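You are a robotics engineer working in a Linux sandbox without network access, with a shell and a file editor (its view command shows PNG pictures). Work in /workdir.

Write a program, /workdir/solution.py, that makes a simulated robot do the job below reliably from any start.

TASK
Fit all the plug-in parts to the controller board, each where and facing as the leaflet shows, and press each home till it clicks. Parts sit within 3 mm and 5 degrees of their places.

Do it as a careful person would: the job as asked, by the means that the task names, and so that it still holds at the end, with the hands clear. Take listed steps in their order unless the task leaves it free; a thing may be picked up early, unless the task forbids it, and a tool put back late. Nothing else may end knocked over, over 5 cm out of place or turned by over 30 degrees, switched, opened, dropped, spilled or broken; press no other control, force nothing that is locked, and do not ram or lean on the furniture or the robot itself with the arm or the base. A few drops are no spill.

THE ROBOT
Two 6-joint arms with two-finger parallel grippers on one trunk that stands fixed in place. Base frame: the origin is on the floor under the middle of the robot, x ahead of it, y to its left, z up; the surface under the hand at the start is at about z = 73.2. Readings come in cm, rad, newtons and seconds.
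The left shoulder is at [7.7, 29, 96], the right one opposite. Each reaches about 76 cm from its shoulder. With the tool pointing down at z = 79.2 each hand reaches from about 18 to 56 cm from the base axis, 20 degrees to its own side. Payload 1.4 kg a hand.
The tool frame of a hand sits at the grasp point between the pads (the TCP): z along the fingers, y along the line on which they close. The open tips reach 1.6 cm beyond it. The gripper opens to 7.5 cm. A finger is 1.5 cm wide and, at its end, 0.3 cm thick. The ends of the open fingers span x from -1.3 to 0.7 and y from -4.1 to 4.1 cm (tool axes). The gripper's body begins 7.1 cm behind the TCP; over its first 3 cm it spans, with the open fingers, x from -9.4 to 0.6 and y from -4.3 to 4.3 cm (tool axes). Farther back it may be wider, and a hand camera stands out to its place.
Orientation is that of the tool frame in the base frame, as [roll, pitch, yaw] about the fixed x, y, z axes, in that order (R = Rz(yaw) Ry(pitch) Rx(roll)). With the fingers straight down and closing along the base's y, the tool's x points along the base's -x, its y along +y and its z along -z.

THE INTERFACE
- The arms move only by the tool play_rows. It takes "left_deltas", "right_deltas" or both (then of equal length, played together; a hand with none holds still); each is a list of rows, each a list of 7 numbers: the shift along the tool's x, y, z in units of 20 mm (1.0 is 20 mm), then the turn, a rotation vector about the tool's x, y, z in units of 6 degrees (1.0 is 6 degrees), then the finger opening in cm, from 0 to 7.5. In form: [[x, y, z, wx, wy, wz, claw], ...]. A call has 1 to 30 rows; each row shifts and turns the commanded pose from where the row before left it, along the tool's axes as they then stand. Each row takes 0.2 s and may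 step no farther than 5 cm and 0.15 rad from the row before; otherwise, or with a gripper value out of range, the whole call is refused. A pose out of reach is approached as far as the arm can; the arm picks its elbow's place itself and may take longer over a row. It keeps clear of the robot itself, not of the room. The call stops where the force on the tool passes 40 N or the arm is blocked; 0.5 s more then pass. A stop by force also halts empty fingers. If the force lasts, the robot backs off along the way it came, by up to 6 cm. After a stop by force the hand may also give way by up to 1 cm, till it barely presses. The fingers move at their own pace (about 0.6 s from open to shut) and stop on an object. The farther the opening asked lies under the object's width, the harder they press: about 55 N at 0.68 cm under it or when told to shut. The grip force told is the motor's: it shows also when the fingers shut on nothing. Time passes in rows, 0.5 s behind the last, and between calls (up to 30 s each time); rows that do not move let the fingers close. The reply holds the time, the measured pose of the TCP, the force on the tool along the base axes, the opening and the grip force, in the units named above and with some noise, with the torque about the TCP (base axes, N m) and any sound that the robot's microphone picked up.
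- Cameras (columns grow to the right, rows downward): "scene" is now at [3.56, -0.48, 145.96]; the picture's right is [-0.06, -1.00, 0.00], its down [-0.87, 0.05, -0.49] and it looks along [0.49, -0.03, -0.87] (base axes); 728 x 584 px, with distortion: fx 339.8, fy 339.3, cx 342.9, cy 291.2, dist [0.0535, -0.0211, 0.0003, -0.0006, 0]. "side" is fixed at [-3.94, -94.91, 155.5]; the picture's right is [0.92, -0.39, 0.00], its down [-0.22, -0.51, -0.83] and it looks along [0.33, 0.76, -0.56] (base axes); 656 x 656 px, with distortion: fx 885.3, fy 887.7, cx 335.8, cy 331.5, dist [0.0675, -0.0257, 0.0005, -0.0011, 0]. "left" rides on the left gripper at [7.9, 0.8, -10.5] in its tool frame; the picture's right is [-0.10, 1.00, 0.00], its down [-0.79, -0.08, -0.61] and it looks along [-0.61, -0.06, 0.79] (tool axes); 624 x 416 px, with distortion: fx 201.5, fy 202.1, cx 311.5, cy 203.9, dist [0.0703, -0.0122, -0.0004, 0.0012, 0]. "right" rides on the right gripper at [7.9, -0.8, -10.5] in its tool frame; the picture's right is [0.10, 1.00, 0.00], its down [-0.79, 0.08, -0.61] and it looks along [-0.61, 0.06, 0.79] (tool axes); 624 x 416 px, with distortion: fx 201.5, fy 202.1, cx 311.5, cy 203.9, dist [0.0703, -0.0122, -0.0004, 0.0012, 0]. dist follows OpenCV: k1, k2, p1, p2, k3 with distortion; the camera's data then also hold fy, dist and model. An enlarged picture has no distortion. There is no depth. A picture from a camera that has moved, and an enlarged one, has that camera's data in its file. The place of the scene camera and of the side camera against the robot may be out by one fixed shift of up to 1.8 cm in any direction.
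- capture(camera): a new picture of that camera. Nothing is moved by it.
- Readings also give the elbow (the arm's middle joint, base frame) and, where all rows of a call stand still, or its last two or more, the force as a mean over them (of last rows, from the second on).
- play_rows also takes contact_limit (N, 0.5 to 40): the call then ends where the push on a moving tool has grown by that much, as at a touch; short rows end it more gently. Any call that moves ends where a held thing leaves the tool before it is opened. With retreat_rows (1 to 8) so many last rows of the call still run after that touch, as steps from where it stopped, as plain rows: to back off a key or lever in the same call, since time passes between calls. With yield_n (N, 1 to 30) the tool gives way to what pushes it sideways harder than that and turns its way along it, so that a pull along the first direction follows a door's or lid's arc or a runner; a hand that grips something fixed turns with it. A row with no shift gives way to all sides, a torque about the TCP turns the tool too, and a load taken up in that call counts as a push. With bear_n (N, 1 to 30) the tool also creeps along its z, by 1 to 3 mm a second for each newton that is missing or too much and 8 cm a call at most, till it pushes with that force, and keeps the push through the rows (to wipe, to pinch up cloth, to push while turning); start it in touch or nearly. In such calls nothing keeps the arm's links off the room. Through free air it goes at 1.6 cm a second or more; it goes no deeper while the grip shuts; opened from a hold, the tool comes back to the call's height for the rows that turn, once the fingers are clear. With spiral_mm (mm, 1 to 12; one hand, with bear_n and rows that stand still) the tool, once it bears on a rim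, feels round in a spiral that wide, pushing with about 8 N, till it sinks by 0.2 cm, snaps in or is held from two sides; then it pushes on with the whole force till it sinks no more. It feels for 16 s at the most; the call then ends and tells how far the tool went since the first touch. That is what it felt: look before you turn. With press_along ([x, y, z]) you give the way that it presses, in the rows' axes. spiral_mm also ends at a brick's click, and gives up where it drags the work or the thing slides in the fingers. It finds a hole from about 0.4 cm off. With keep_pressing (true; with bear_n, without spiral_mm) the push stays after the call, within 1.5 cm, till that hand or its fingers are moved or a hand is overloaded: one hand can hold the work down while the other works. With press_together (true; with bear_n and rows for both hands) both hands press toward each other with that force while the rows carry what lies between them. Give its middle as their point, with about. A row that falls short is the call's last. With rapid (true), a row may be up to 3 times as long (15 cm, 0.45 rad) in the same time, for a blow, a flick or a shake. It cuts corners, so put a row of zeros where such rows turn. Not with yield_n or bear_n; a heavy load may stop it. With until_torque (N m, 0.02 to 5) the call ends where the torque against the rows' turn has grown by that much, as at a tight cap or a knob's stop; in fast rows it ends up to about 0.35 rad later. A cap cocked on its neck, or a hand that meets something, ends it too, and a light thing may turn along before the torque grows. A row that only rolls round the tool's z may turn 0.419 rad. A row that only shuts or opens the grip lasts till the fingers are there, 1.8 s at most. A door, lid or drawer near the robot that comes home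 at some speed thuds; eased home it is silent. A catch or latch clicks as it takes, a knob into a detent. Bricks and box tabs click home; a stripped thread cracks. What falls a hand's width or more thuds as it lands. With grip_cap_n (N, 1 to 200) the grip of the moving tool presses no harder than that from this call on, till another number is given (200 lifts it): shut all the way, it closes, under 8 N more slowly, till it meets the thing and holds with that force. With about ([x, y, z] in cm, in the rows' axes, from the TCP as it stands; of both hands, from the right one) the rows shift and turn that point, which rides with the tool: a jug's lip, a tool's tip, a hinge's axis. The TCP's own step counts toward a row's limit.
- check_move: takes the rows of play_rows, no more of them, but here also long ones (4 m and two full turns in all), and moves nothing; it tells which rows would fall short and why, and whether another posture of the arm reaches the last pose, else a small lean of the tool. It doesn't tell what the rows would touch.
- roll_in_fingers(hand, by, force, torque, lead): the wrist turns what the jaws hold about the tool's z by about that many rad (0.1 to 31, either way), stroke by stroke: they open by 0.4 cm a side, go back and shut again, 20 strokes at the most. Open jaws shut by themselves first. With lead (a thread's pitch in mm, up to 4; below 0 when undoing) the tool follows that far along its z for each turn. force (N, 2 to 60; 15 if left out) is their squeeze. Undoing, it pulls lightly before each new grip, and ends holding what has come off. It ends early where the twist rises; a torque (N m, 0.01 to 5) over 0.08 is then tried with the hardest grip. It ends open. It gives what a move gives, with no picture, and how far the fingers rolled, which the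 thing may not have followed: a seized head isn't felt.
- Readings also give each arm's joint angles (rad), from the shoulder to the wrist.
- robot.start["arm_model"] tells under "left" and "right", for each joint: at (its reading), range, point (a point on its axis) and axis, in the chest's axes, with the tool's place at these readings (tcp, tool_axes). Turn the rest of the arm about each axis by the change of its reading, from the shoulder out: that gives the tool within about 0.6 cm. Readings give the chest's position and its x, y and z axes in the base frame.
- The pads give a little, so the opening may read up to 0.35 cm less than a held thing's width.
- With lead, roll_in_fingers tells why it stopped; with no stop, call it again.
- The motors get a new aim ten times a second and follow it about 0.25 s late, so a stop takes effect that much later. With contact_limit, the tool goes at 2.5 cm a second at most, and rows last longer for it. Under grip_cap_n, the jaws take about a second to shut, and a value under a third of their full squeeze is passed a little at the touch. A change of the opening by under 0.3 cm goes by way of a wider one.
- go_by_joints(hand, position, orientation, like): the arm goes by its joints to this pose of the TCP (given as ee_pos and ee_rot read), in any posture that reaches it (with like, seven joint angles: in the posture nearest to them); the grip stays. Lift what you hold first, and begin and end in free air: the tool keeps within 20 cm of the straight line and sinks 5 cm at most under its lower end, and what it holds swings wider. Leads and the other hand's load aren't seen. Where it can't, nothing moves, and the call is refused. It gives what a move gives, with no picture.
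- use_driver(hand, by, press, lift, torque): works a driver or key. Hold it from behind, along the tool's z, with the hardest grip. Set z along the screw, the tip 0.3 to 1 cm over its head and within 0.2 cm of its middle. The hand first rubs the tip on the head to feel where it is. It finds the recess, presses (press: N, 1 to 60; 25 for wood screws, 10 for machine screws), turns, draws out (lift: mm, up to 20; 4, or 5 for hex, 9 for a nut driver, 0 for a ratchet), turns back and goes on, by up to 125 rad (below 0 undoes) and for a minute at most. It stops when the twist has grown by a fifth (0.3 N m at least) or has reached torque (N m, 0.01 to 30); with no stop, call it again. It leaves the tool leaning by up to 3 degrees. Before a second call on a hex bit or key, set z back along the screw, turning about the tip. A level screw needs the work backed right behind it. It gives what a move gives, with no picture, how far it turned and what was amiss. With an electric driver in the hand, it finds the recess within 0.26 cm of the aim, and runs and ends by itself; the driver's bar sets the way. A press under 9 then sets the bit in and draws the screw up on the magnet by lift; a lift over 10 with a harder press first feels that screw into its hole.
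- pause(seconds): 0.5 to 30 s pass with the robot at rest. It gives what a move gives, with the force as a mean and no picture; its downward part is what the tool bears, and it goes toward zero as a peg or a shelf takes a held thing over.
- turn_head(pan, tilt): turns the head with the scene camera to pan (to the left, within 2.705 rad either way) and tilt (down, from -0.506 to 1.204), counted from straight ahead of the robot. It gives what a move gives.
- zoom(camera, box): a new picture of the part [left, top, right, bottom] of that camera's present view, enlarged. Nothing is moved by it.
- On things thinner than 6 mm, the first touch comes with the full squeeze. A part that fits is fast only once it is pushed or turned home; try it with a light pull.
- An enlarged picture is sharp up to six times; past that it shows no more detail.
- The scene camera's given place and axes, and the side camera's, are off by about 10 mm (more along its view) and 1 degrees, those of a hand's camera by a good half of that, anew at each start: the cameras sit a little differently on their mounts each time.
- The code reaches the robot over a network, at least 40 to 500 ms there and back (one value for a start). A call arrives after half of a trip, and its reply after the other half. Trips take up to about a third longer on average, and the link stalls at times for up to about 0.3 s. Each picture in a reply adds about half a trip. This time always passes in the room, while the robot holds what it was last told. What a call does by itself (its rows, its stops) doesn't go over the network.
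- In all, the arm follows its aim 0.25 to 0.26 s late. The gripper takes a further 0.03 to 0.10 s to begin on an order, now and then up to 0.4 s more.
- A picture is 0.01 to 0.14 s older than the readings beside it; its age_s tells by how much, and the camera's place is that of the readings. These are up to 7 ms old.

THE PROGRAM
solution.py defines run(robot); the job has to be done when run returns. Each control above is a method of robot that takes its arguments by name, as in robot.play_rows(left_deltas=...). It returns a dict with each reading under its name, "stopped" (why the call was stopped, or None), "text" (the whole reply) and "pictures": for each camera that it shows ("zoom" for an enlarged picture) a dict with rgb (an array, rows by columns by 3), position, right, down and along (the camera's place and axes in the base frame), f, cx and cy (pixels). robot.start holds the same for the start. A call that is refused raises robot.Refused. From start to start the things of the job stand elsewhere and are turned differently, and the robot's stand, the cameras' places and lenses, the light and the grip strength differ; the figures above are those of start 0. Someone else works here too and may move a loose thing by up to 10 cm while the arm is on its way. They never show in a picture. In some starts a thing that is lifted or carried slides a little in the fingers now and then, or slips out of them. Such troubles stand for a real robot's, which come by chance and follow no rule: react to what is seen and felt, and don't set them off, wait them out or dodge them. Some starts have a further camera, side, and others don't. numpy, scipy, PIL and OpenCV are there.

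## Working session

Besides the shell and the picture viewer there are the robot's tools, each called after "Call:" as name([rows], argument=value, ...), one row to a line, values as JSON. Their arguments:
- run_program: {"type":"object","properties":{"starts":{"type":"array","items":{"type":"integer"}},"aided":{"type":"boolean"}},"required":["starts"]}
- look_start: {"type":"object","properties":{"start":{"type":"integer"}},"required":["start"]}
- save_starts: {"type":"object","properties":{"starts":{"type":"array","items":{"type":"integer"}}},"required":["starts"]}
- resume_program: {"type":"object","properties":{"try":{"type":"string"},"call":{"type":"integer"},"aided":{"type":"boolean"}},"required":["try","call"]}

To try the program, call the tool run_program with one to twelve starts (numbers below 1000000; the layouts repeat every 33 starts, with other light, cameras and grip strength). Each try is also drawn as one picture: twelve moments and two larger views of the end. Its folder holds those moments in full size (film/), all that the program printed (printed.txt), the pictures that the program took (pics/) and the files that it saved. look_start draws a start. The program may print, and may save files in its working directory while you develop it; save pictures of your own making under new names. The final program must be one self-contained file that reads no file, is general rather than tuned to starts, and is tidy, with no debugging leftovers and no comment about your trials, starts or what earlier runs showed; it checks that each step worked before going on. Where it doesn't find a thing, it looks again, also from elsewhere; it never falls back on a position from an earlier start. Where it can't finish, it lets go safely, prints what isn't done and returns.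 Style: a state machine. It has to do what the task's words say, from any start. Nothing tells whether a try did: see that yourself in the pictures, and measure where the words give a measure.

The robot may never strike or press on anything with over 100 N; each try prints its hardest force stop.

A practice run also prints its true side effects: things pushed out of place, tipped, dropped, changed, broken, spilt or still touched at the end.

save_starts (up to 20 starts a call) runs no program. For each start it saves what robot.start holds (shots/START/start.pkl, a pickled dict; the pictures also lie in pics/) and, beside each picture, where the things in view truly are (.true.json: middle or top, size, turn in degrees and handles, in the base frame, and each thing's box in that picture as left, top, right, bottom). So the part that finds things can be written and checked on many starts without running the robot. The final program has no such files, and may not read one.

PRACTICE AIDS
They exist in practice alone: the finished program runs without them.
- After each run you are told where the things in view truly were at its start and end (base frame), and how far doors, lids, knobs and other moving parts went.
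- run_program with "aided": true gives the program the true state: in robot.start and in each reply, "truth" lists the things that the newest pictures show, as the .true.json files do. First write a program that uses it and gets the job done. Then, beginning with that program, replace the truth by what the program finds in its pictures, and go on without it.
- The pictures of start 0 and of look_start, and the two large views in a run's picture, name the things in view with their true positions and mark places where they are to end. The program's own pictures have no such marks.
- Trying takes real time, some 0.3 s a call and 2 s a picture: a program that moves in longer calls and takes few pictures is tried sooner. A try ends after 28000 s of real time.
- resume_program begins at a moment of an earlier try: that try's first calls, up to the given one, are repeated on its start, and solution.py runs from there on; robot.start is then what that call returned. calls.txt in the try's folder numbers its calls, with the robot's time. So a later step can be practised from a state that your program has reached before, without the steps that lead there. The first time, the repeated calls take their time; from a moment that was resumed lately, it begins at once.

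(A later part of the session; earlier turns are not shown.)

```bash
cd /workdir; ls; ls src runs; wc -l src/*.py
```

```text
crop.py
dump.py
f1.py
k1.py
k2.py
k3.py
k4.py
kin_test.py
mb.py
mb2.py
mh.py
mont.py
mp.py
pics
runs
shots
solution.py
src
start0
stats.py
t1.py
t2.py
t3.py
t4.py
t5.py
t6.py
tmp
runs:
003_start1
004_start0
005_start13
005_start17
005_start2
005_start3
006_start0
006_start13
006_start17
006_start2
007_start0
008_start0
009_start0
010_start0
011_start0
012_start0
013_start0
014_start0
015_start35
016_start0

src:
__pycache__
arms.py
devlib.py
exp2.py
explib.py
geom.py
things.py
vision.py
  281 src/arms.py
   59 src/devlib.py
   55 src/exp2.py
   46 src/explib.py
  161 src/geom.py
  146 src/things.py
  296 src/vision.py
 1044 total
```

```bash
cd /workdir; cat src/geom.py src/things.py
```

```text
import math

import cv2
import numpy as np
from scipy.spatial import ConvexHull
from scipy.spatial.transform import Rotation

# ---------------------------------------------------------------- poses (4 x 4, cm)

def unit(v):
    v = np.asarray(v, float)
    return v / max(np.linalg.norm(v), 1e-12)


def rot(v):
    return cv2.Rodrigues(np.asarray(v, float))[0]


def rotvec(R):
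    return Rotation.from_matrix(R[:3, :3]).as_rotvec()


def rx(a):
    c, s = math.cos(a), math.sin(a)
    return np.array([[1, 0, 0], [0, c, -s], [0, s, c]], float)


def ry(a):
    c, s = math.cos(a), math.sin(a)
    return np.array([[c, 0, s], [0, 1, 0], [-s, 0, c]], float)


def rz(a):
    c, s = math.cos(a), math.sin(a)
    return np.array([[c, -s, 0], [s, c, 0], [0, 0, 1]], float)


def pose(R=None, p=(0, 0, 0)):
    T = np.eye(4)
    if R is not None:
        T[:3, :3] = R
    T[:3, 3] = p
    return T


def inv(T):
    return pose(T[:3, :3].T, -T[:3, :3].T @ T[:3, 3])


def apply(T, P):
    return np.asarray(P, float) @ T[:3, :3].T + T[:3, 3]


def shifted(T, d):
    return pose(T[:3, :3], T[:3, 3] + np.asarray(d, float))


def turned(T, v, about):
    """T turned by the rotation vector v about a point, both in T's parent frame."""
    R = rot(v)
    return pose(R @ T[:3, :3], R @ (T[:3, 3] - about) + about)


def angle_between(A, B):
    return math.acos(min(1.0, max(-1.0, (np.sum(A[:3, :3] * B[:3, :3]) - 1) / 2)))


def blend(A, B, s):
    R = A[:3, :3] @ rot(s * rotvec(A[:3, :3].T @ B[:3, :3]))
    return pose(R, (1 - s) * A[:3, 3] + s * B[:3, 3])


def wrap(a):
    return (a + math.pi) % (2 * math.pi) - math.pi


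def skew(v):
    return np.array([[0, -v[2], v[1]], [v[2], 0, -v[0]], [-v[1], v[0], 0]], float)


# ---------------------------------------------------------------- arm kinematics

SIDE = {"left": 1, "right": -1}
JOINT_LOW = np.array([-2.583, -1.536, 0.035, -1.536, -1.536, -2.059])
JOINT_HIGH = np.array([3.019, 2.059, 3.054, 1.536, 1.536, 2.059])
UPPER_ARM = 26.4
FOREARM = math.hypot(6.0, 24.5)
FOREARM_BEND = math.atan2(-6.0, 24.5)
WRIST_LINK = 7.4
WRIST_TO_TCP = np.array([4.4, 0.0, 16.64])
SHOULDER_Z = 96.0


def joints_of(reply, hand):
    q = np.array(reply[hand + "_joint angles"], float)[[0, 1, 3, 4, 5, 6]]
    q[4] -= math.pi / 2
    return q


def arm_chain(hand, q):
    """The tool's pose, and a point on and the axis of each of the six joints."""
    s = -SIDE[hand]
    base = np.array([6.0, -30.0 * s, SHOULDER_Z])
    H = rz(s * q[0])
    out, across = H[:, 0], H[:, 1]
    up = np.array([0.0, 0.0, 1.0])

    def link(length, a):
        return length * (math.sin(a) * out + math.cos(a) * up)

    shoulder = base + 2.0 * out
    elbow = shoulder + link(UPPER_ARM, q[1])
    knuckle = elbow + link(FOREARM, q[1] + q[2] + FOREARM_BEND)
    pitch = q[1] + q[2] + q[3]
    wrist = knuckle + link(WRIST_LINK, pitch)
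    R4 = H @ ry(pitch)
    R = R4 @ rx(s * q[4]) @ rz(s * q[5])
    points = np.array([base, shoulder, elbow, knuckle, wrist, wrist])
    axes = np.array([s * up, across, across, across, s * R4[:, 0], s * R[:, 2]])
    return pose(R, wrist + R @ WRIST_TO_TCP), points, axes


def forward(hand, q):
    return arm_chain(hand, q)[0]


def inverse(hand, T):
    """Joint angles (elbow up) for a tool pose, limits not checked; None when too far or near."""
    s = -SIDE[hand]
    R = T[:3, :3]
    w = T[:3, 3] - R @ WRIST_TO_TCP - (6.0, -30.0 * s, SHOULDER_Z)
    heading = math.atan2(w[1], w[0])
    M = rz(-heading) @ R
    pitch = math.atan2(M[0, 2], M[2, 2]) % (2 * math.pi)
    r = math.hypot(w[0], w[1]) - 2.0 - WRIST_LINK * math.sin(pitch)
    z = w[2] - WRIST_LINK * math.cos(pitch)
    c = (r * r + z * z - UPPER_ARM ** 2 - FOREARM ** 2) / (2 * UPPER_ARM * FOREARM)
    if abs(c) > 1:
        return None
    bend = math.acos(c)
    q1 = math.atan2(r, z) - math.atan2(FOREARM * math.sin(bend), UPPER_ARM + FOREARM * c)
    q2 = bend - FOREARM_BEND
    return np.array([s * heading, q1, q2, wrap(pitch - q1 - q2),
                     s * math.asin(max(-1.0, min(1.0, -M[1, 2]))), s * math.atan2(M[1, 0], M[1, 1])])


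def joint_margin(q):
    """How far (rad) the joints are from their limits and the elbow from being stretched."""
    if q is None:
        return -1.0
    return min(np.min(q - JOINT_LOW), np.min(JOINT_HIGH - q), 0.5 * (q[2] + FOREARM_BEND - 0.2))


def read_pose(reply, hand):
    return pose(Rotation.from_euler("xyz", reply[hand + "_ee_rot"]).as_matrix(), reply[hand + "_ee_pos"])


def tool_frame(z, y):
    z = unit(z)
    y = unit(y - np.dot(y, z) * z)
    return np.column_stack([np.cross(y, z), y, z])
from vision import *

# ---------------------------------------------------------------- the board and its parts
# Axes of the board and of a fitted part: x to the right, y to the back, z up.
# The board's origin is the middle of its top; a part's is the middle of its pins' ends.

BOARD_HEIGHT = 2.06
DRIVER_PLACES = (-4.5, -1.5, 1.5, 4.5)


def box(x, y, width, depth, z0, z1, material, weight=1.0):
    return x - width / 2, x + width / 2, y - depth / 2, y + depth / 2, z0, z1, material, weight


def socket(x, y, width, depth, height, slot_width, slot_depth, material):
    wall_x, wall_y = (width - slot_width) / 2, (depth - slot_depth) / 2
    return ([box(x, y + s * (depth - wall_y) / 2, width, wall_y, 0, height, material) for s in (-1, 1)] +
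            [box(x + s * (width - wall_x) / 2, y, wall_x, slot_depth, 0, height, material) for s in (-1, 1)])


def board_model():
    boxes = [box(0, 0, 18.0, 12.28, -0.16, 0, "pcb"), box(0, -0.25, 20.9, 14.8, -BOARD_HEIGHT, -1.26, "steel", 0)]
    for s in (-1, 1):
        boxes.append(box(7.0 * s, 3.62, 1.41, 1.41, 0, 1.16, "white"))
        boxes += socket(-5.0, -0.374 + 0.888 * s, 5.07, 0.548, 0.79, 4.77, 0.17, "white")
    for x, colour in zip(DRIVER_PLACES, ("blue", "blue", "blue", "purple")):
        for s, material in ((-1, "red"), (1, colour)):
            boxes += socket(x + 0.638 * s, 3.62, 0.544, 2.256, 0.785, 0.19, 1.89, material)
    boxes.append(box(0.8, -0.27, 1.72, 2.3, 0, 1.06, "white"))
    boxes += socket(5.805, -0.366, 2.8, 0.64, 1.34, 2.53, 0.26, "white")
    for x, width, material in ((-6.6, 2.366, "green"), (-3.41, 1.859, "orange"), (-0.505, 1.343, "grey")):
        boxes += socket(x, -4.576, width, 1.027, 1.064, width - 0.342, 0.685, material)
    for x in (3.0, 6.407):
        boxes += socket(x, -4.566, 1.865, 0.526, 0.86, 1.55, 0.21, "white") + [box(x, -4.566, 0.3, 0.21, 0, 0.86, "white")]
    return Model(boxes)


def driver_model(colour):
    boxes = [box(0, 0, 1.515, 2.03, 0.86, 1.015, colour), (-0.7575, -0.425, -1.015, 1.015, 1.015, 1.15, "red"),
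             box(0.15, 0, 1.1, 1.38, 1.015, 1.34, colour)]
    boxes += [box(0.15 + 0.2465 * i, 0, 0.114, 1.38, 1.34, 2.32, colour) for i in range(-2, 3)]
    for s, material in ((-1, "red"), (1, "black")):
        boxes.append(box(0.635 * s, 0, 0.25, 2.03, 0.61, 0.86, material))
        boxes += [box(0.635 * s, 0.254 * (i - 3.5), 0.064, 0.064, 0, 0.61, "gold", 0.4) for i in range(8)]
    return Model(boxes)


def processor_model():
    boxes = [box(0, 0, 5.1, 2.11, 0.87, 1.03, "blue"), (-2.01, 0.78, -0.83, 0.83, 1.03, 1.79, "silver"),
             (1.12, 2.44, -0.8, 0.8, 1.03, 1.22, "white")]
    for s in (-1, 1):
        boxes.append(box(0, 0.889 * s, 4.85, 0.25, 0.62, 0.87, "black"))
        boxes += [box(0.254 * (i - 9), 0.889 * s, 0.064, 0.064, 0, 0.62, "gold", 0.3) for i in range(19)]
    return Model(boxes)


def relay_model():
    return Model([box(0, 0, 1.53, 2.25, 0.92, 3.4, "yellow"), box(0, 0.735, 1.35, 0.543, 3.3, 3.404, "black"),
                  box(0, -0.63, 0.5, 0.08, 0, 0.92, "gold", 0.5)] +
                 [box(0.407 * s, 0.59, 0.08, 0.467, 0, 0.92, "gold", 0.5) for s in (-1, 1)])


def card_model():
    return Model([box(0, 0, 2.4, 0.206, 0, 3.2, "black"), (-1.045, 1.045, -0.107, 0, 1.35, 3.09, "white")])


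def plug_model(poles, colour):
    boxes = [box(0, 0, 0.508 * poles + 0.09, 1.5, 0.8, 2.08, colour),
             box(0, 0.14, 0.508 * poles - 0.06, 0.617, 0, 0.8, colour)]
    for x in 0.508 * (np.arange(poles) - (poles - 1) / 2):
        boxes += [box(x, 0.337, 0.35, 0.528, 2.0, 2.084, "black"), box(x, -0.75, 0.3, 0.04, 1.45, 1.75, "silver", 0.1)]
    return Model(boxes)


def fuse_model(colour):
    return Model([box(0, 0, 1.87, 0.39, 0.68, 1.8, colour), box(0, 0, 1.9, 0.48, 1.8, 1.93, colour)] +
                 [box(0.48 * s, 0, 0.51, 0.065, 0, 0.68, "silver") for s in (-1, 1)])


def bridge_model():
    boxes = [box(0, 0, 15.4, 4.35, 2.77, 3.12, "orange")]
    for s in (-1, 1):
        boxes += [box(7.0 * s, 0, 1.3, 2.15, 0.92, 2.77, "orange"), box(7.0 * s, 0, 0.5, 0.5, 0, 0.92, "orange", 0.3),
                  box(2.61 * s, 0, 3.93, 3.93, 3.12, 4.08, "black")]
    return Model(boxes)


class Kind:
    """A kind of part: its shape, how deep it goes into its socket and whether it fits turned half round."""

    def __init__(self, name, model, depth, reversible=False):
        self.name, self.model, self.depth, self.reversible = name, model, depth, reversible


BOARD = board_model()
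KINDS = {kind.name: kind for kind in (
    Kind("blue driver", driver_model("blue"), 0.61), Kind("purple driver", driver_model("purple"), 0.61),
    Kind("processor", processor_model(), 0.62), Kind("relay", relay_model(), 0.92), Kind("card", card_model(), 1.15),
    Kind("green plug", plug_model(4, "green"), 0.8), Kind("orange plug", plug_model(3, "orange"), 0.8),
    Kind("grey plug", plug_model(2, "grey"), 0.8), Kind("red fuse", fuse_model("red"), 0.68, True),
    Kind("green fuse", fuse_model("green"), 0.68, True), Kind("bridge", bridge_model(), 0.92, True))}

# The leaflet's steps in their order: the place's name, the part, and where its origin ends on the board.
STEPS = (
    ("X", "blue driver", (-4.5, 3.62, 0.175)), ("Y", "blue driver", (-1.5, 3.62, 0.175)),
    ("Z", "blue driver", (1.5, 3.62, 0.175)), ("E", "purple driver", (4.5, 3.62, 0.175)),
    ("CPU", "processor", (-5.0, -0.374, 0.17)), ("HEAT", "relay", (0.8, -0.32, 0.14)),
    ("CARD", "card", (5.805, -0.366, 0.19)), ("POWER", "green plug", (-6.6, -4.716, 0.26)),
    ("BED", "orange plug", (-3.41, -4.716, 0.26)), ("FAN", "grey plug", (-0.505, -4.716, 0.26)),
    ("10 A", "red fuse", (3.0, -4.566, 0.18)), ("30 A", "green fuse", (6.407, -4.566, 0.18)),
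    ("posts", "bridge", (0.0, 3.62, 0.24)))

# ---------------------------------------------------------------- the gripper (tool axes)

TIP = 1.6
# Sections through a finger: z, the least and the greatest x, and its thickness behind the pad.
FINGER = ((1.6, -0.63, 0.45, 0.3), (0.0, -1.94, 0.5, 0.51), (-1.4, -3.2, 0.54, 0.74), (-3.5, -5.5, 0.6, 1.6),
          (-4.6, -9.4, 0.65, 2.4), (-5.7, -9.4, 0.7, 2.6))
# The outline of a finger as the hand's own camera sees it.
FINGER_OUTLINE = np.array([(-2.41, 0, -0.7), (-1.94, 0, 0), (-1.43, 0, 0.6), (-0.61, 0, 1.58), (0.32, 0, 1.6),
                           (0.4, 0.13, 1.6), (0.4, 0.24, 1.6), (0.45, 0.3, 1.39), (0.5, 0.51, 0),
                           (0.54, 0.74, -1.38), (0.6, 1.59, -3.5)])


class Hull:
    """A convex blocker of sight, the hull of some points grown by a margin."""

    def __init__(self, points, margin):
        planes = ConvexHull(points).equations
        self.normals, self.levels = planes[:, :3], margin - planes[:, 3]

    def depths(self, C, rays):
        room = self.levels - self.normals @ inv(C)[:3, 3]
        rate = rays @ C[:3, :3] @ self.normals.T
        reach = room / np.where(np.abs(rate) < 1e-9, 1e-9, rate)
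        near, far = np.where(rate < 0, reach, 0).max(1), np.where(rate >= 0, reach, np.inf).min(1)
        return np.where(near < far, near, np.inf)


def finger_hulls(side):
    corners = [[(x, side * y, z) for x in (x0, x1) for y in (0, thick)] for z, x0, x1, thick in FINGER]
    return [Hull(sum(corners[:3], []), 0.05), Hull(sum(corners[2:4], []), 0.1), Hull(sum(corners[3:], []), 0.1)]


FINGER_HULLS = {side: finger_hulls(side) for side in (-1, 1)}
PALM_HULL = Hull((-9.4, -6.4, -8.5) + CORNERS * (10.2, 12.8, 2.8), 0.1)
```

```bash
cd /workdir; cat src/arms.py
```

```text
from things import *

# ---------------------------------------------------------------- an arm: its errors, its moves and its camera

STIFFNESS = np.array([80.0, 80.0, 80.0, 10.0, 10.0, 10.0])
FRICTION_LAG = np.array([0.007, 0.026, 0.018, 0.017, 0.016, 0.016])
FLEX = 0.055
LINK_WEIGHTS = np.array([13.7, 9.8, 4.4, 3.9, 5.9])
HAND_PICTURE = np.array([624, 416])
# An arm's errors: joint offsets, play against the motor's pull, sag per N m, the camera's turn about the TCP, the TCP's shift.
OFFSET, PLAY, SAG, TURN, SHIFT = (slice(a, b) for a, b in ((0, 6), (6, 12), (12, 18), (18, 21), (21, 24)))
ERROR_MEAN = np.concatenate([np.zeros(6), [0.0025, 0.0, 0.0, 0.0, 0.001, 0.0003],
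                             [0, 0.0008, 0.0005, 0.004, 0.004, 0], np.zeros(6)])
ERROR_SPREAD = np.concatenate([[0.015, 0.015, 0.02, 0.05, 0.05, 0.06], np.full(6, 0.001),
                               [1e-6, 0.0006, 0.0006, 0.004, 0.004, 1e-6], np.full(3, 0.012), np.full(3, 0.1)])


def gravity_torque(hand, q):
    T, points, axes = arm_chain(hand, q)
    centres = np.vstack([(points[1:4] + points[2:5]) / 2, points[4], apply(T, (-4.4, 0, -9))])
    arm = centres[None] - points[:, None]
    torque = (axes[:, None, 1] * arm[..., 0] - axes[:, None, 0] * arm[..., 1]) * LINK_WEIGHTS / 100
    return np.triu(torque, -1).sum(1)


def point_jacobian(hand, q, point):
    """How a point that rides on the tool (base frame) moves with each joint; 3 x 6."""
    _, points, axes = arm_chain(hand, q)
    return np.cross(axes, point - points).T


class Stance:
    """What an arm's motors read at one moment, and what they were told."""

    def __init__(self, hand, read, aim):
        self.hand, self.read, self.aim = hand, read, aim
        self.pull = np.tanh((aim - read) / (0.7 * FRICTION_LAG))
        self.load = gravity_torque(hand, read)

    def joints(self, errors):
        give = errors[PLAY] * self.pull + FLEX * (self.aim - self.read)
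        return self.read + errors[OFFSET] - give + errors[SAG] * self.load

    def tool(self, errors):
        return forward(self.hand, self.joints(errors)) @ pose(None, errors[SHIFT])


class Arm:
    """One arm. Its joint angles and poses are the true ones, as far as its errors are known."""

    def __init__(self, robot, hand):
        self.robot, self.hand = robot, hand
        self.errors = ERROR_MEAN.copy()
        self.lag = np.array([-FRICTION_LAG, FRICTION_LAG])
        self.claw = 7.5
        self.told = read_pose(robot.start, hand)
        self.aim = inverse(hand, self.told)
        self.hear(robot.start)
        own = robot.start["pictures"][hand]
        self.lens = own["f"], np.array([own["cx"], own["cy"]])
        self.mount = inv(self.told) @ Picture.of(own).T

    def hear(self, reply):
        self.reply = reply
        read = inverse(self.hand, read_pose(reply, self.hand))
        self.stance = Stance(self.hand, joints_of(reply, self.hand) if read is None else read, self.aim)
        self.width = reply[self.hand + "_gripper_width"]
        self.force = np.array(reply.get(self.hand + "_mean force", reply[self.hand + "_force"]))

    @property
    def joints(self):
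        return self.stance.joints(self.errors)

    @property
    def tool(self):
        return self.stance.tool(self.errors)

    def camera_on_tool(self, errors=None):
        return pose(rot((self.errors if errors is None else errors)[TURN])) @ self.mount

    def camera(self, stance=None, errors=None):
        errors = self.errors if errors is None else errors
        return (stance or self.stance).tool(errors) @ self.camera_on_tool(errors)

    def solve(self, T):
        return inverse(self.hand, T @ pose(None, -self.errors[SHIFT]))

    def motor_angles(self, q):
        return q - self.errors[OFFSET] - self.errors[SAG] * gravity_torque(self.hand, q)

    def lead(self, way):
        """How far the aim must lie beyond the joints to keep them going the given ways (-1 or 1 each)."""
        return (1 + FLEX) * np.where(way > 0, self.lag[1], self.lag[0]) + self.errors[PLAY] * way

    def play(self, aims, claw=None, **options):
        """Give the motors these aims, a row each."""
        claws = np.broadcast_to(self.claw if claw is None else claw, len(aims))
        rows = []
        for aim, opening in zip(aims, claws):
            aim = np.clip(aim, JOINT_LOW + 0.01, JOINT_HIGH - 0.01)
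            aim[2] = max(aim[2], 0.12 - FOREARM_BEND)
            goal, start = forward(self.hand, aim), self.told
            n = int(max(np.linalg.norm(goal[:3, 3] - start[:3, 3]) / 14.5, angle_between(goal, start) / 0.43)) + 1
            for k in range(1, n + 1):
                T = blend(start, goal, k / n)
                step, self.told = inv(self.told) @ T, T
                rows.append([*(step[:3, 3] / 2).tolist(), *(rotvec(step) / math.radians(6)).tolist(), float(opening)])
            self.aim, self.claw = aim, float(opening)
        if any(np.linalg.norm(row[:3]) > 2.45 or np.linalg.norm(row[3:6]) > 1.4 for row in rows):
            options["rapid"] = True
        sounds = ""
        for k in range(0, len(rows), 30):
            reply = self.robot.play_rows(**{self.hand + "_deltas": rows[k:k + 30]}, **options)
            sounds += str(reply.get("heard", ""))
            if reply["stopped"]:
                self.told = read_pose(reply, self.hand)
                self.aim = joints_of(reply, self.hand)
            self.hear(reply)
            if reply["stopped"]:
                break
        return sounds

    def jump(self, aim):
        """Go to an aim by the robot's own planner, which also puts the commanded pose beyond doubt."""
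        T = forward(self.hand, aim)
        reply = self.robot.go_by_joints(hand=self.hand, position=T[:3, 3].tolist(),
                                        orientation=Rotation.from_matrix(T[:3, :3]).as_euler("xyz").tolist())
        self.aim, self.told = np.array(aim, float), T
        self.hear(reply)

    def move(self, path, claw=None, pace=1.0, rest=1, **options):
        """Go through the joint angles of a path, leading each joint by its friction."""
        q, aims = self.joints, []
        begin, lead = q, np.clip(self.aim - self.motor_angles(q), *(0.6 * self.lag))
        for goal in path:
            A, B = forward(self.hand, q), forward(self.hand, goal)
            n = int(max(np.linalg.norm(B[:3, 3] - A[:3, 3]) / 4.5, np.abs(goal - q).max() / 0.2) / pace) + 1
            way = np.where(np.abs(goal - q) > 0.002, np.sign(goal - q), 0)
            lead = np.where(way == 0, lead, self.lead(way))
            aims += [self.motor_angles(q + (goal - q) * k / n) + lead for k in range(1, n + 1)]
            begin, q = q, goal
        sounds = self.play(aims + aims[-1:] * rest, claw, **options)
        self.learn_lag(np.where(np.abs(q - begin) > 0.015, way, 0))
        return sounds

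    def creep(self, wanted, tries=10):
        """Nudge single joints till wanted(), the change that each still needs, is zero. True if it got there."""
        extra = np.zeros(6)
        for _ in range(tries):
            change, q = wanted(), self.joints
            if not change.any():
                return True
            way = np.sign(change)
            extra = np.where(extra * way > 0, extra, 0)
            easy = self.stance.read + np.clip(self.aim - self.stance.read, *(0.6 * self.lag))
            aim = np.where(way == 0, easy, self.motor_angles(q + change) + self.lead(way) + extra)
            self.play([aim, aim])
            extra = np.where((self.joints - q) * way < 0.4 * np.abs(change), extra + 0.0025 * way, 0)
        return not wanted().any()

    def push(self, q, point, force, rows=2):
        """Bear down with a force at a point, about the joint angles q."""
        J = point_jacobian(self.hand, q, point)
        aim = self.motor_angles(q) + self.lag.mean(0) - J[2] * force / 100 / STIFFNESS
        return self.play([(self.aim + aim) / 2] + [aim] * rows)

    def learn_lag(self, way):
        lag = self.aim - self.stance.read
        for j in np.flatnonzero(way):
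            if 0.3 < lag[j] * way[j] / FRICTION_LAG[j] < 2.0:
                self.lag[int(way[j] > 0), j] += 0.25 * (lag[j] - self.lag[int(way[j] > 0), j])

    def line(self, goal, step=1.5):
        """Joint angles along the straight way to a tool pose."""
        start = self.tool
        n = int(max(np.linalg.norm(goal[:3, 3] - start[:3, 3]) / step, angle_between(start, goal) / 0.1)) + 1
        return [self.solve(blend(start, goal, k / n)) for k in range(1, n + 1)]

    def grip(self, claw, rows=3, **options):
        return self.play([self.aim] * rows, claw, **options)

    def look(self, target=None, zoom=3.0):
        """An enlarged picture of the hand's camera around a point (base frame), with the fingers as blockers."""
        f, centre = self.lens
        if target is not None:
            P = apply(inv(self.camera()), target)
            centre = centre + f * P[:2] / P[2]
        half = HAND_PICTURE / zoom / 2
        centre = np.clip(centre, half, HAND_PICTURE - half)
        frame = np.concatenate([centre - half, centre + half]).round().astype(int).tolist()
        picture = Picture.of(self.robot.zoom(camera=self.hand, box=frame)["pictures"]["zoom"])
        picture.stance, picture.width = self.stance, self.width
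        self.add_fingers(picture)
        return picture

    def add_fingers(self, picture):
        V = inv(self.camera_on_tool())
        picture.blockers = [(PALM_HULL, V)] + [(hull, V @ pose(None, (0, side * picture.width / 2, 0)))
                                               for side in (-1, 1) for hull in FINGER_HULLS[side]]

    def find_fingers(self, pictures):
        """Correct the camera's place on the tool by where the open fingers lie in these pictures."""
        ends = np.repeat(FINGER_OUTLINE[:-1], 4, axis=0)
        along = np.repeat(np.diff(FINGER_OUTLINE, axis=0), 4, axis=0)
        outline = ends + along * np.tile((0.15, 0.38, 0.62, 0.85), len(FINGER_OUTLINE) - 1)[:, None]
        V = inv(self.mount)
        sets = []
        for picture in pictures:
            for side in (-1, 1):
                Q = apply(V, outline * (1, side, 1) + (0, side * picture.width / 2, 0))
                t = picture.project(Q + 0.01 * (along * (1, side, 1)) @ V[:3, :3].T) - picture.project(Q)
                sets.append((picture, Q, side * t[:, ::-1] * (-1, 1) / np.linalg.norm(t, axis=1, keepdims=True)))

        def contrast(shifts):
            total = 0.0
            for picture, Q, inward in sets:
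                uv = picture.project(Q + shifts[:, None])
                outside, inside = (picture.sample(uv + s * gap * inward) for s in (-1, 1))
                dark = 1 / (1 + (inside.max(-1) / 130) ** 6) / (1 + (np.ptp(inside, axis=-1) / 30) ** 4)
                step = np.linalg.norm(outside - inside, axis=-1)
                total = total + (dark * step / (step + 40)).mean(1)
            return total / len(sets)

        shift = np.zeros(3)
        for spans, counts in (((1.2, 1.2, 1.8), (25, 25, 13)), ((0.12, 0.12, 0.36), (9, 9, 13)), ((0.04, 0.04, 0.1), (9, 9, 11))):
            gap = max(1.5, 1.2 * spans[0] / counts[0] * pictures[0].f / 13)
            grid = np.stack(np.meshgrid(*(np.linspace(-s, s, n) for s, n in zip(spans, counts))), -1).reshape(-1, 3)
            scores = contrast(shift + grid)
            shift = shift + grid[np.argmax(scores)]
        self.mount = inv(shifted(V, shift))
        return scores.max(), shift


class Calibration:
    """The board's pose and both arms' errors, fitted to all sights of the board from the hands."""

    def __init__(self, arms, board):
        self.arms, self.first_guess, self.board, self.sights = arms, board, board, []
        self.state = np.zeros(4 + 24 * len(arms))
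        self.spread = np.concatenate([(0.05, 1.5, 1.5, 0.3)] + [ERROR_SPREAD] * len(arms))

    def add(self, arm, picture, fitted):
        """Take in the board's fitted pose in a hand's picture."""
        doubt = 4 * np.linalg.inv(fitted.information + 1e-6 * np.eye(6))
        doubt += np.linalg.inv(information(0.0015, 0.035))
        self.sights.append((arm, picture.stance, fitted.T, np.linalg.cholesky(np.linalg.inv(doubt)).T))
        self.solve()

    def solve(self):
        for _ in range(3):
            H = np.diag(1 / self.spread ** 2)
            b = -H @ self.state
            for arm, stance, seen, weight in self.sights:
                miss, J = self.system(arm, stance, seen)
                miss, J = weight @ miss, weight @ J
                trust = 1 / (1 + miss @ miss / 40)
                H += trust * J.T @ J
                b += trust * J.T @ miss
            self.state += np.linalg.solve(H, b)
            self.board = pose(rz(self.state[0]) @ self.first_guess[:3, :3], self.first_guess[:3, 3] + self.state[1:4])
            for k, arm in enumerate(self.arms):
                arm.errors = ERROR_MEAN + self.state[4 + 24 * k:28 + 24 * k]

    def system(self, arm, stance, seen):
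        """How far the board is seen from where it is expected, and how that expectation changes with the state."""
        flange, points, axes = arm_chain(arm.hand, stance.joints(arm.errors))
        tool = flange @ pose(None, arm.errors[SHIFT])
        V = inv(tool @ arm.camera_on_tool())
        centre = apply(self.board, BOARD.centre)

        def turns(axes, points):
            return np.hstack([axes, np.cross(axes, centre - points)]).T

        joints, R = turns(axes, points), tool[:3, :3]
        J = np.zeros((6, len(self.state)))
        J[:, :1] = turns(np.array([[0.0, 0.0, 1.0]]), self.board[:3, 3])
        J[3:, 1:4] = np.eye(3)
        k = 4 + 24 * self.arms.index(arm)
        J[:, k:k + 24] = -np.hstack([joints, -joints * stance.pull, joints * stance.load, turns(R.T, tool[:3, 3]),
                                     np.vstack([np.zeros((3, 3)), R])])
        return pose_error(seen, V @ self.board, BOARD.centre), np.vstack([V[:3, :3] @ J[:3], V[:3, :3] @ J[3:]])
```

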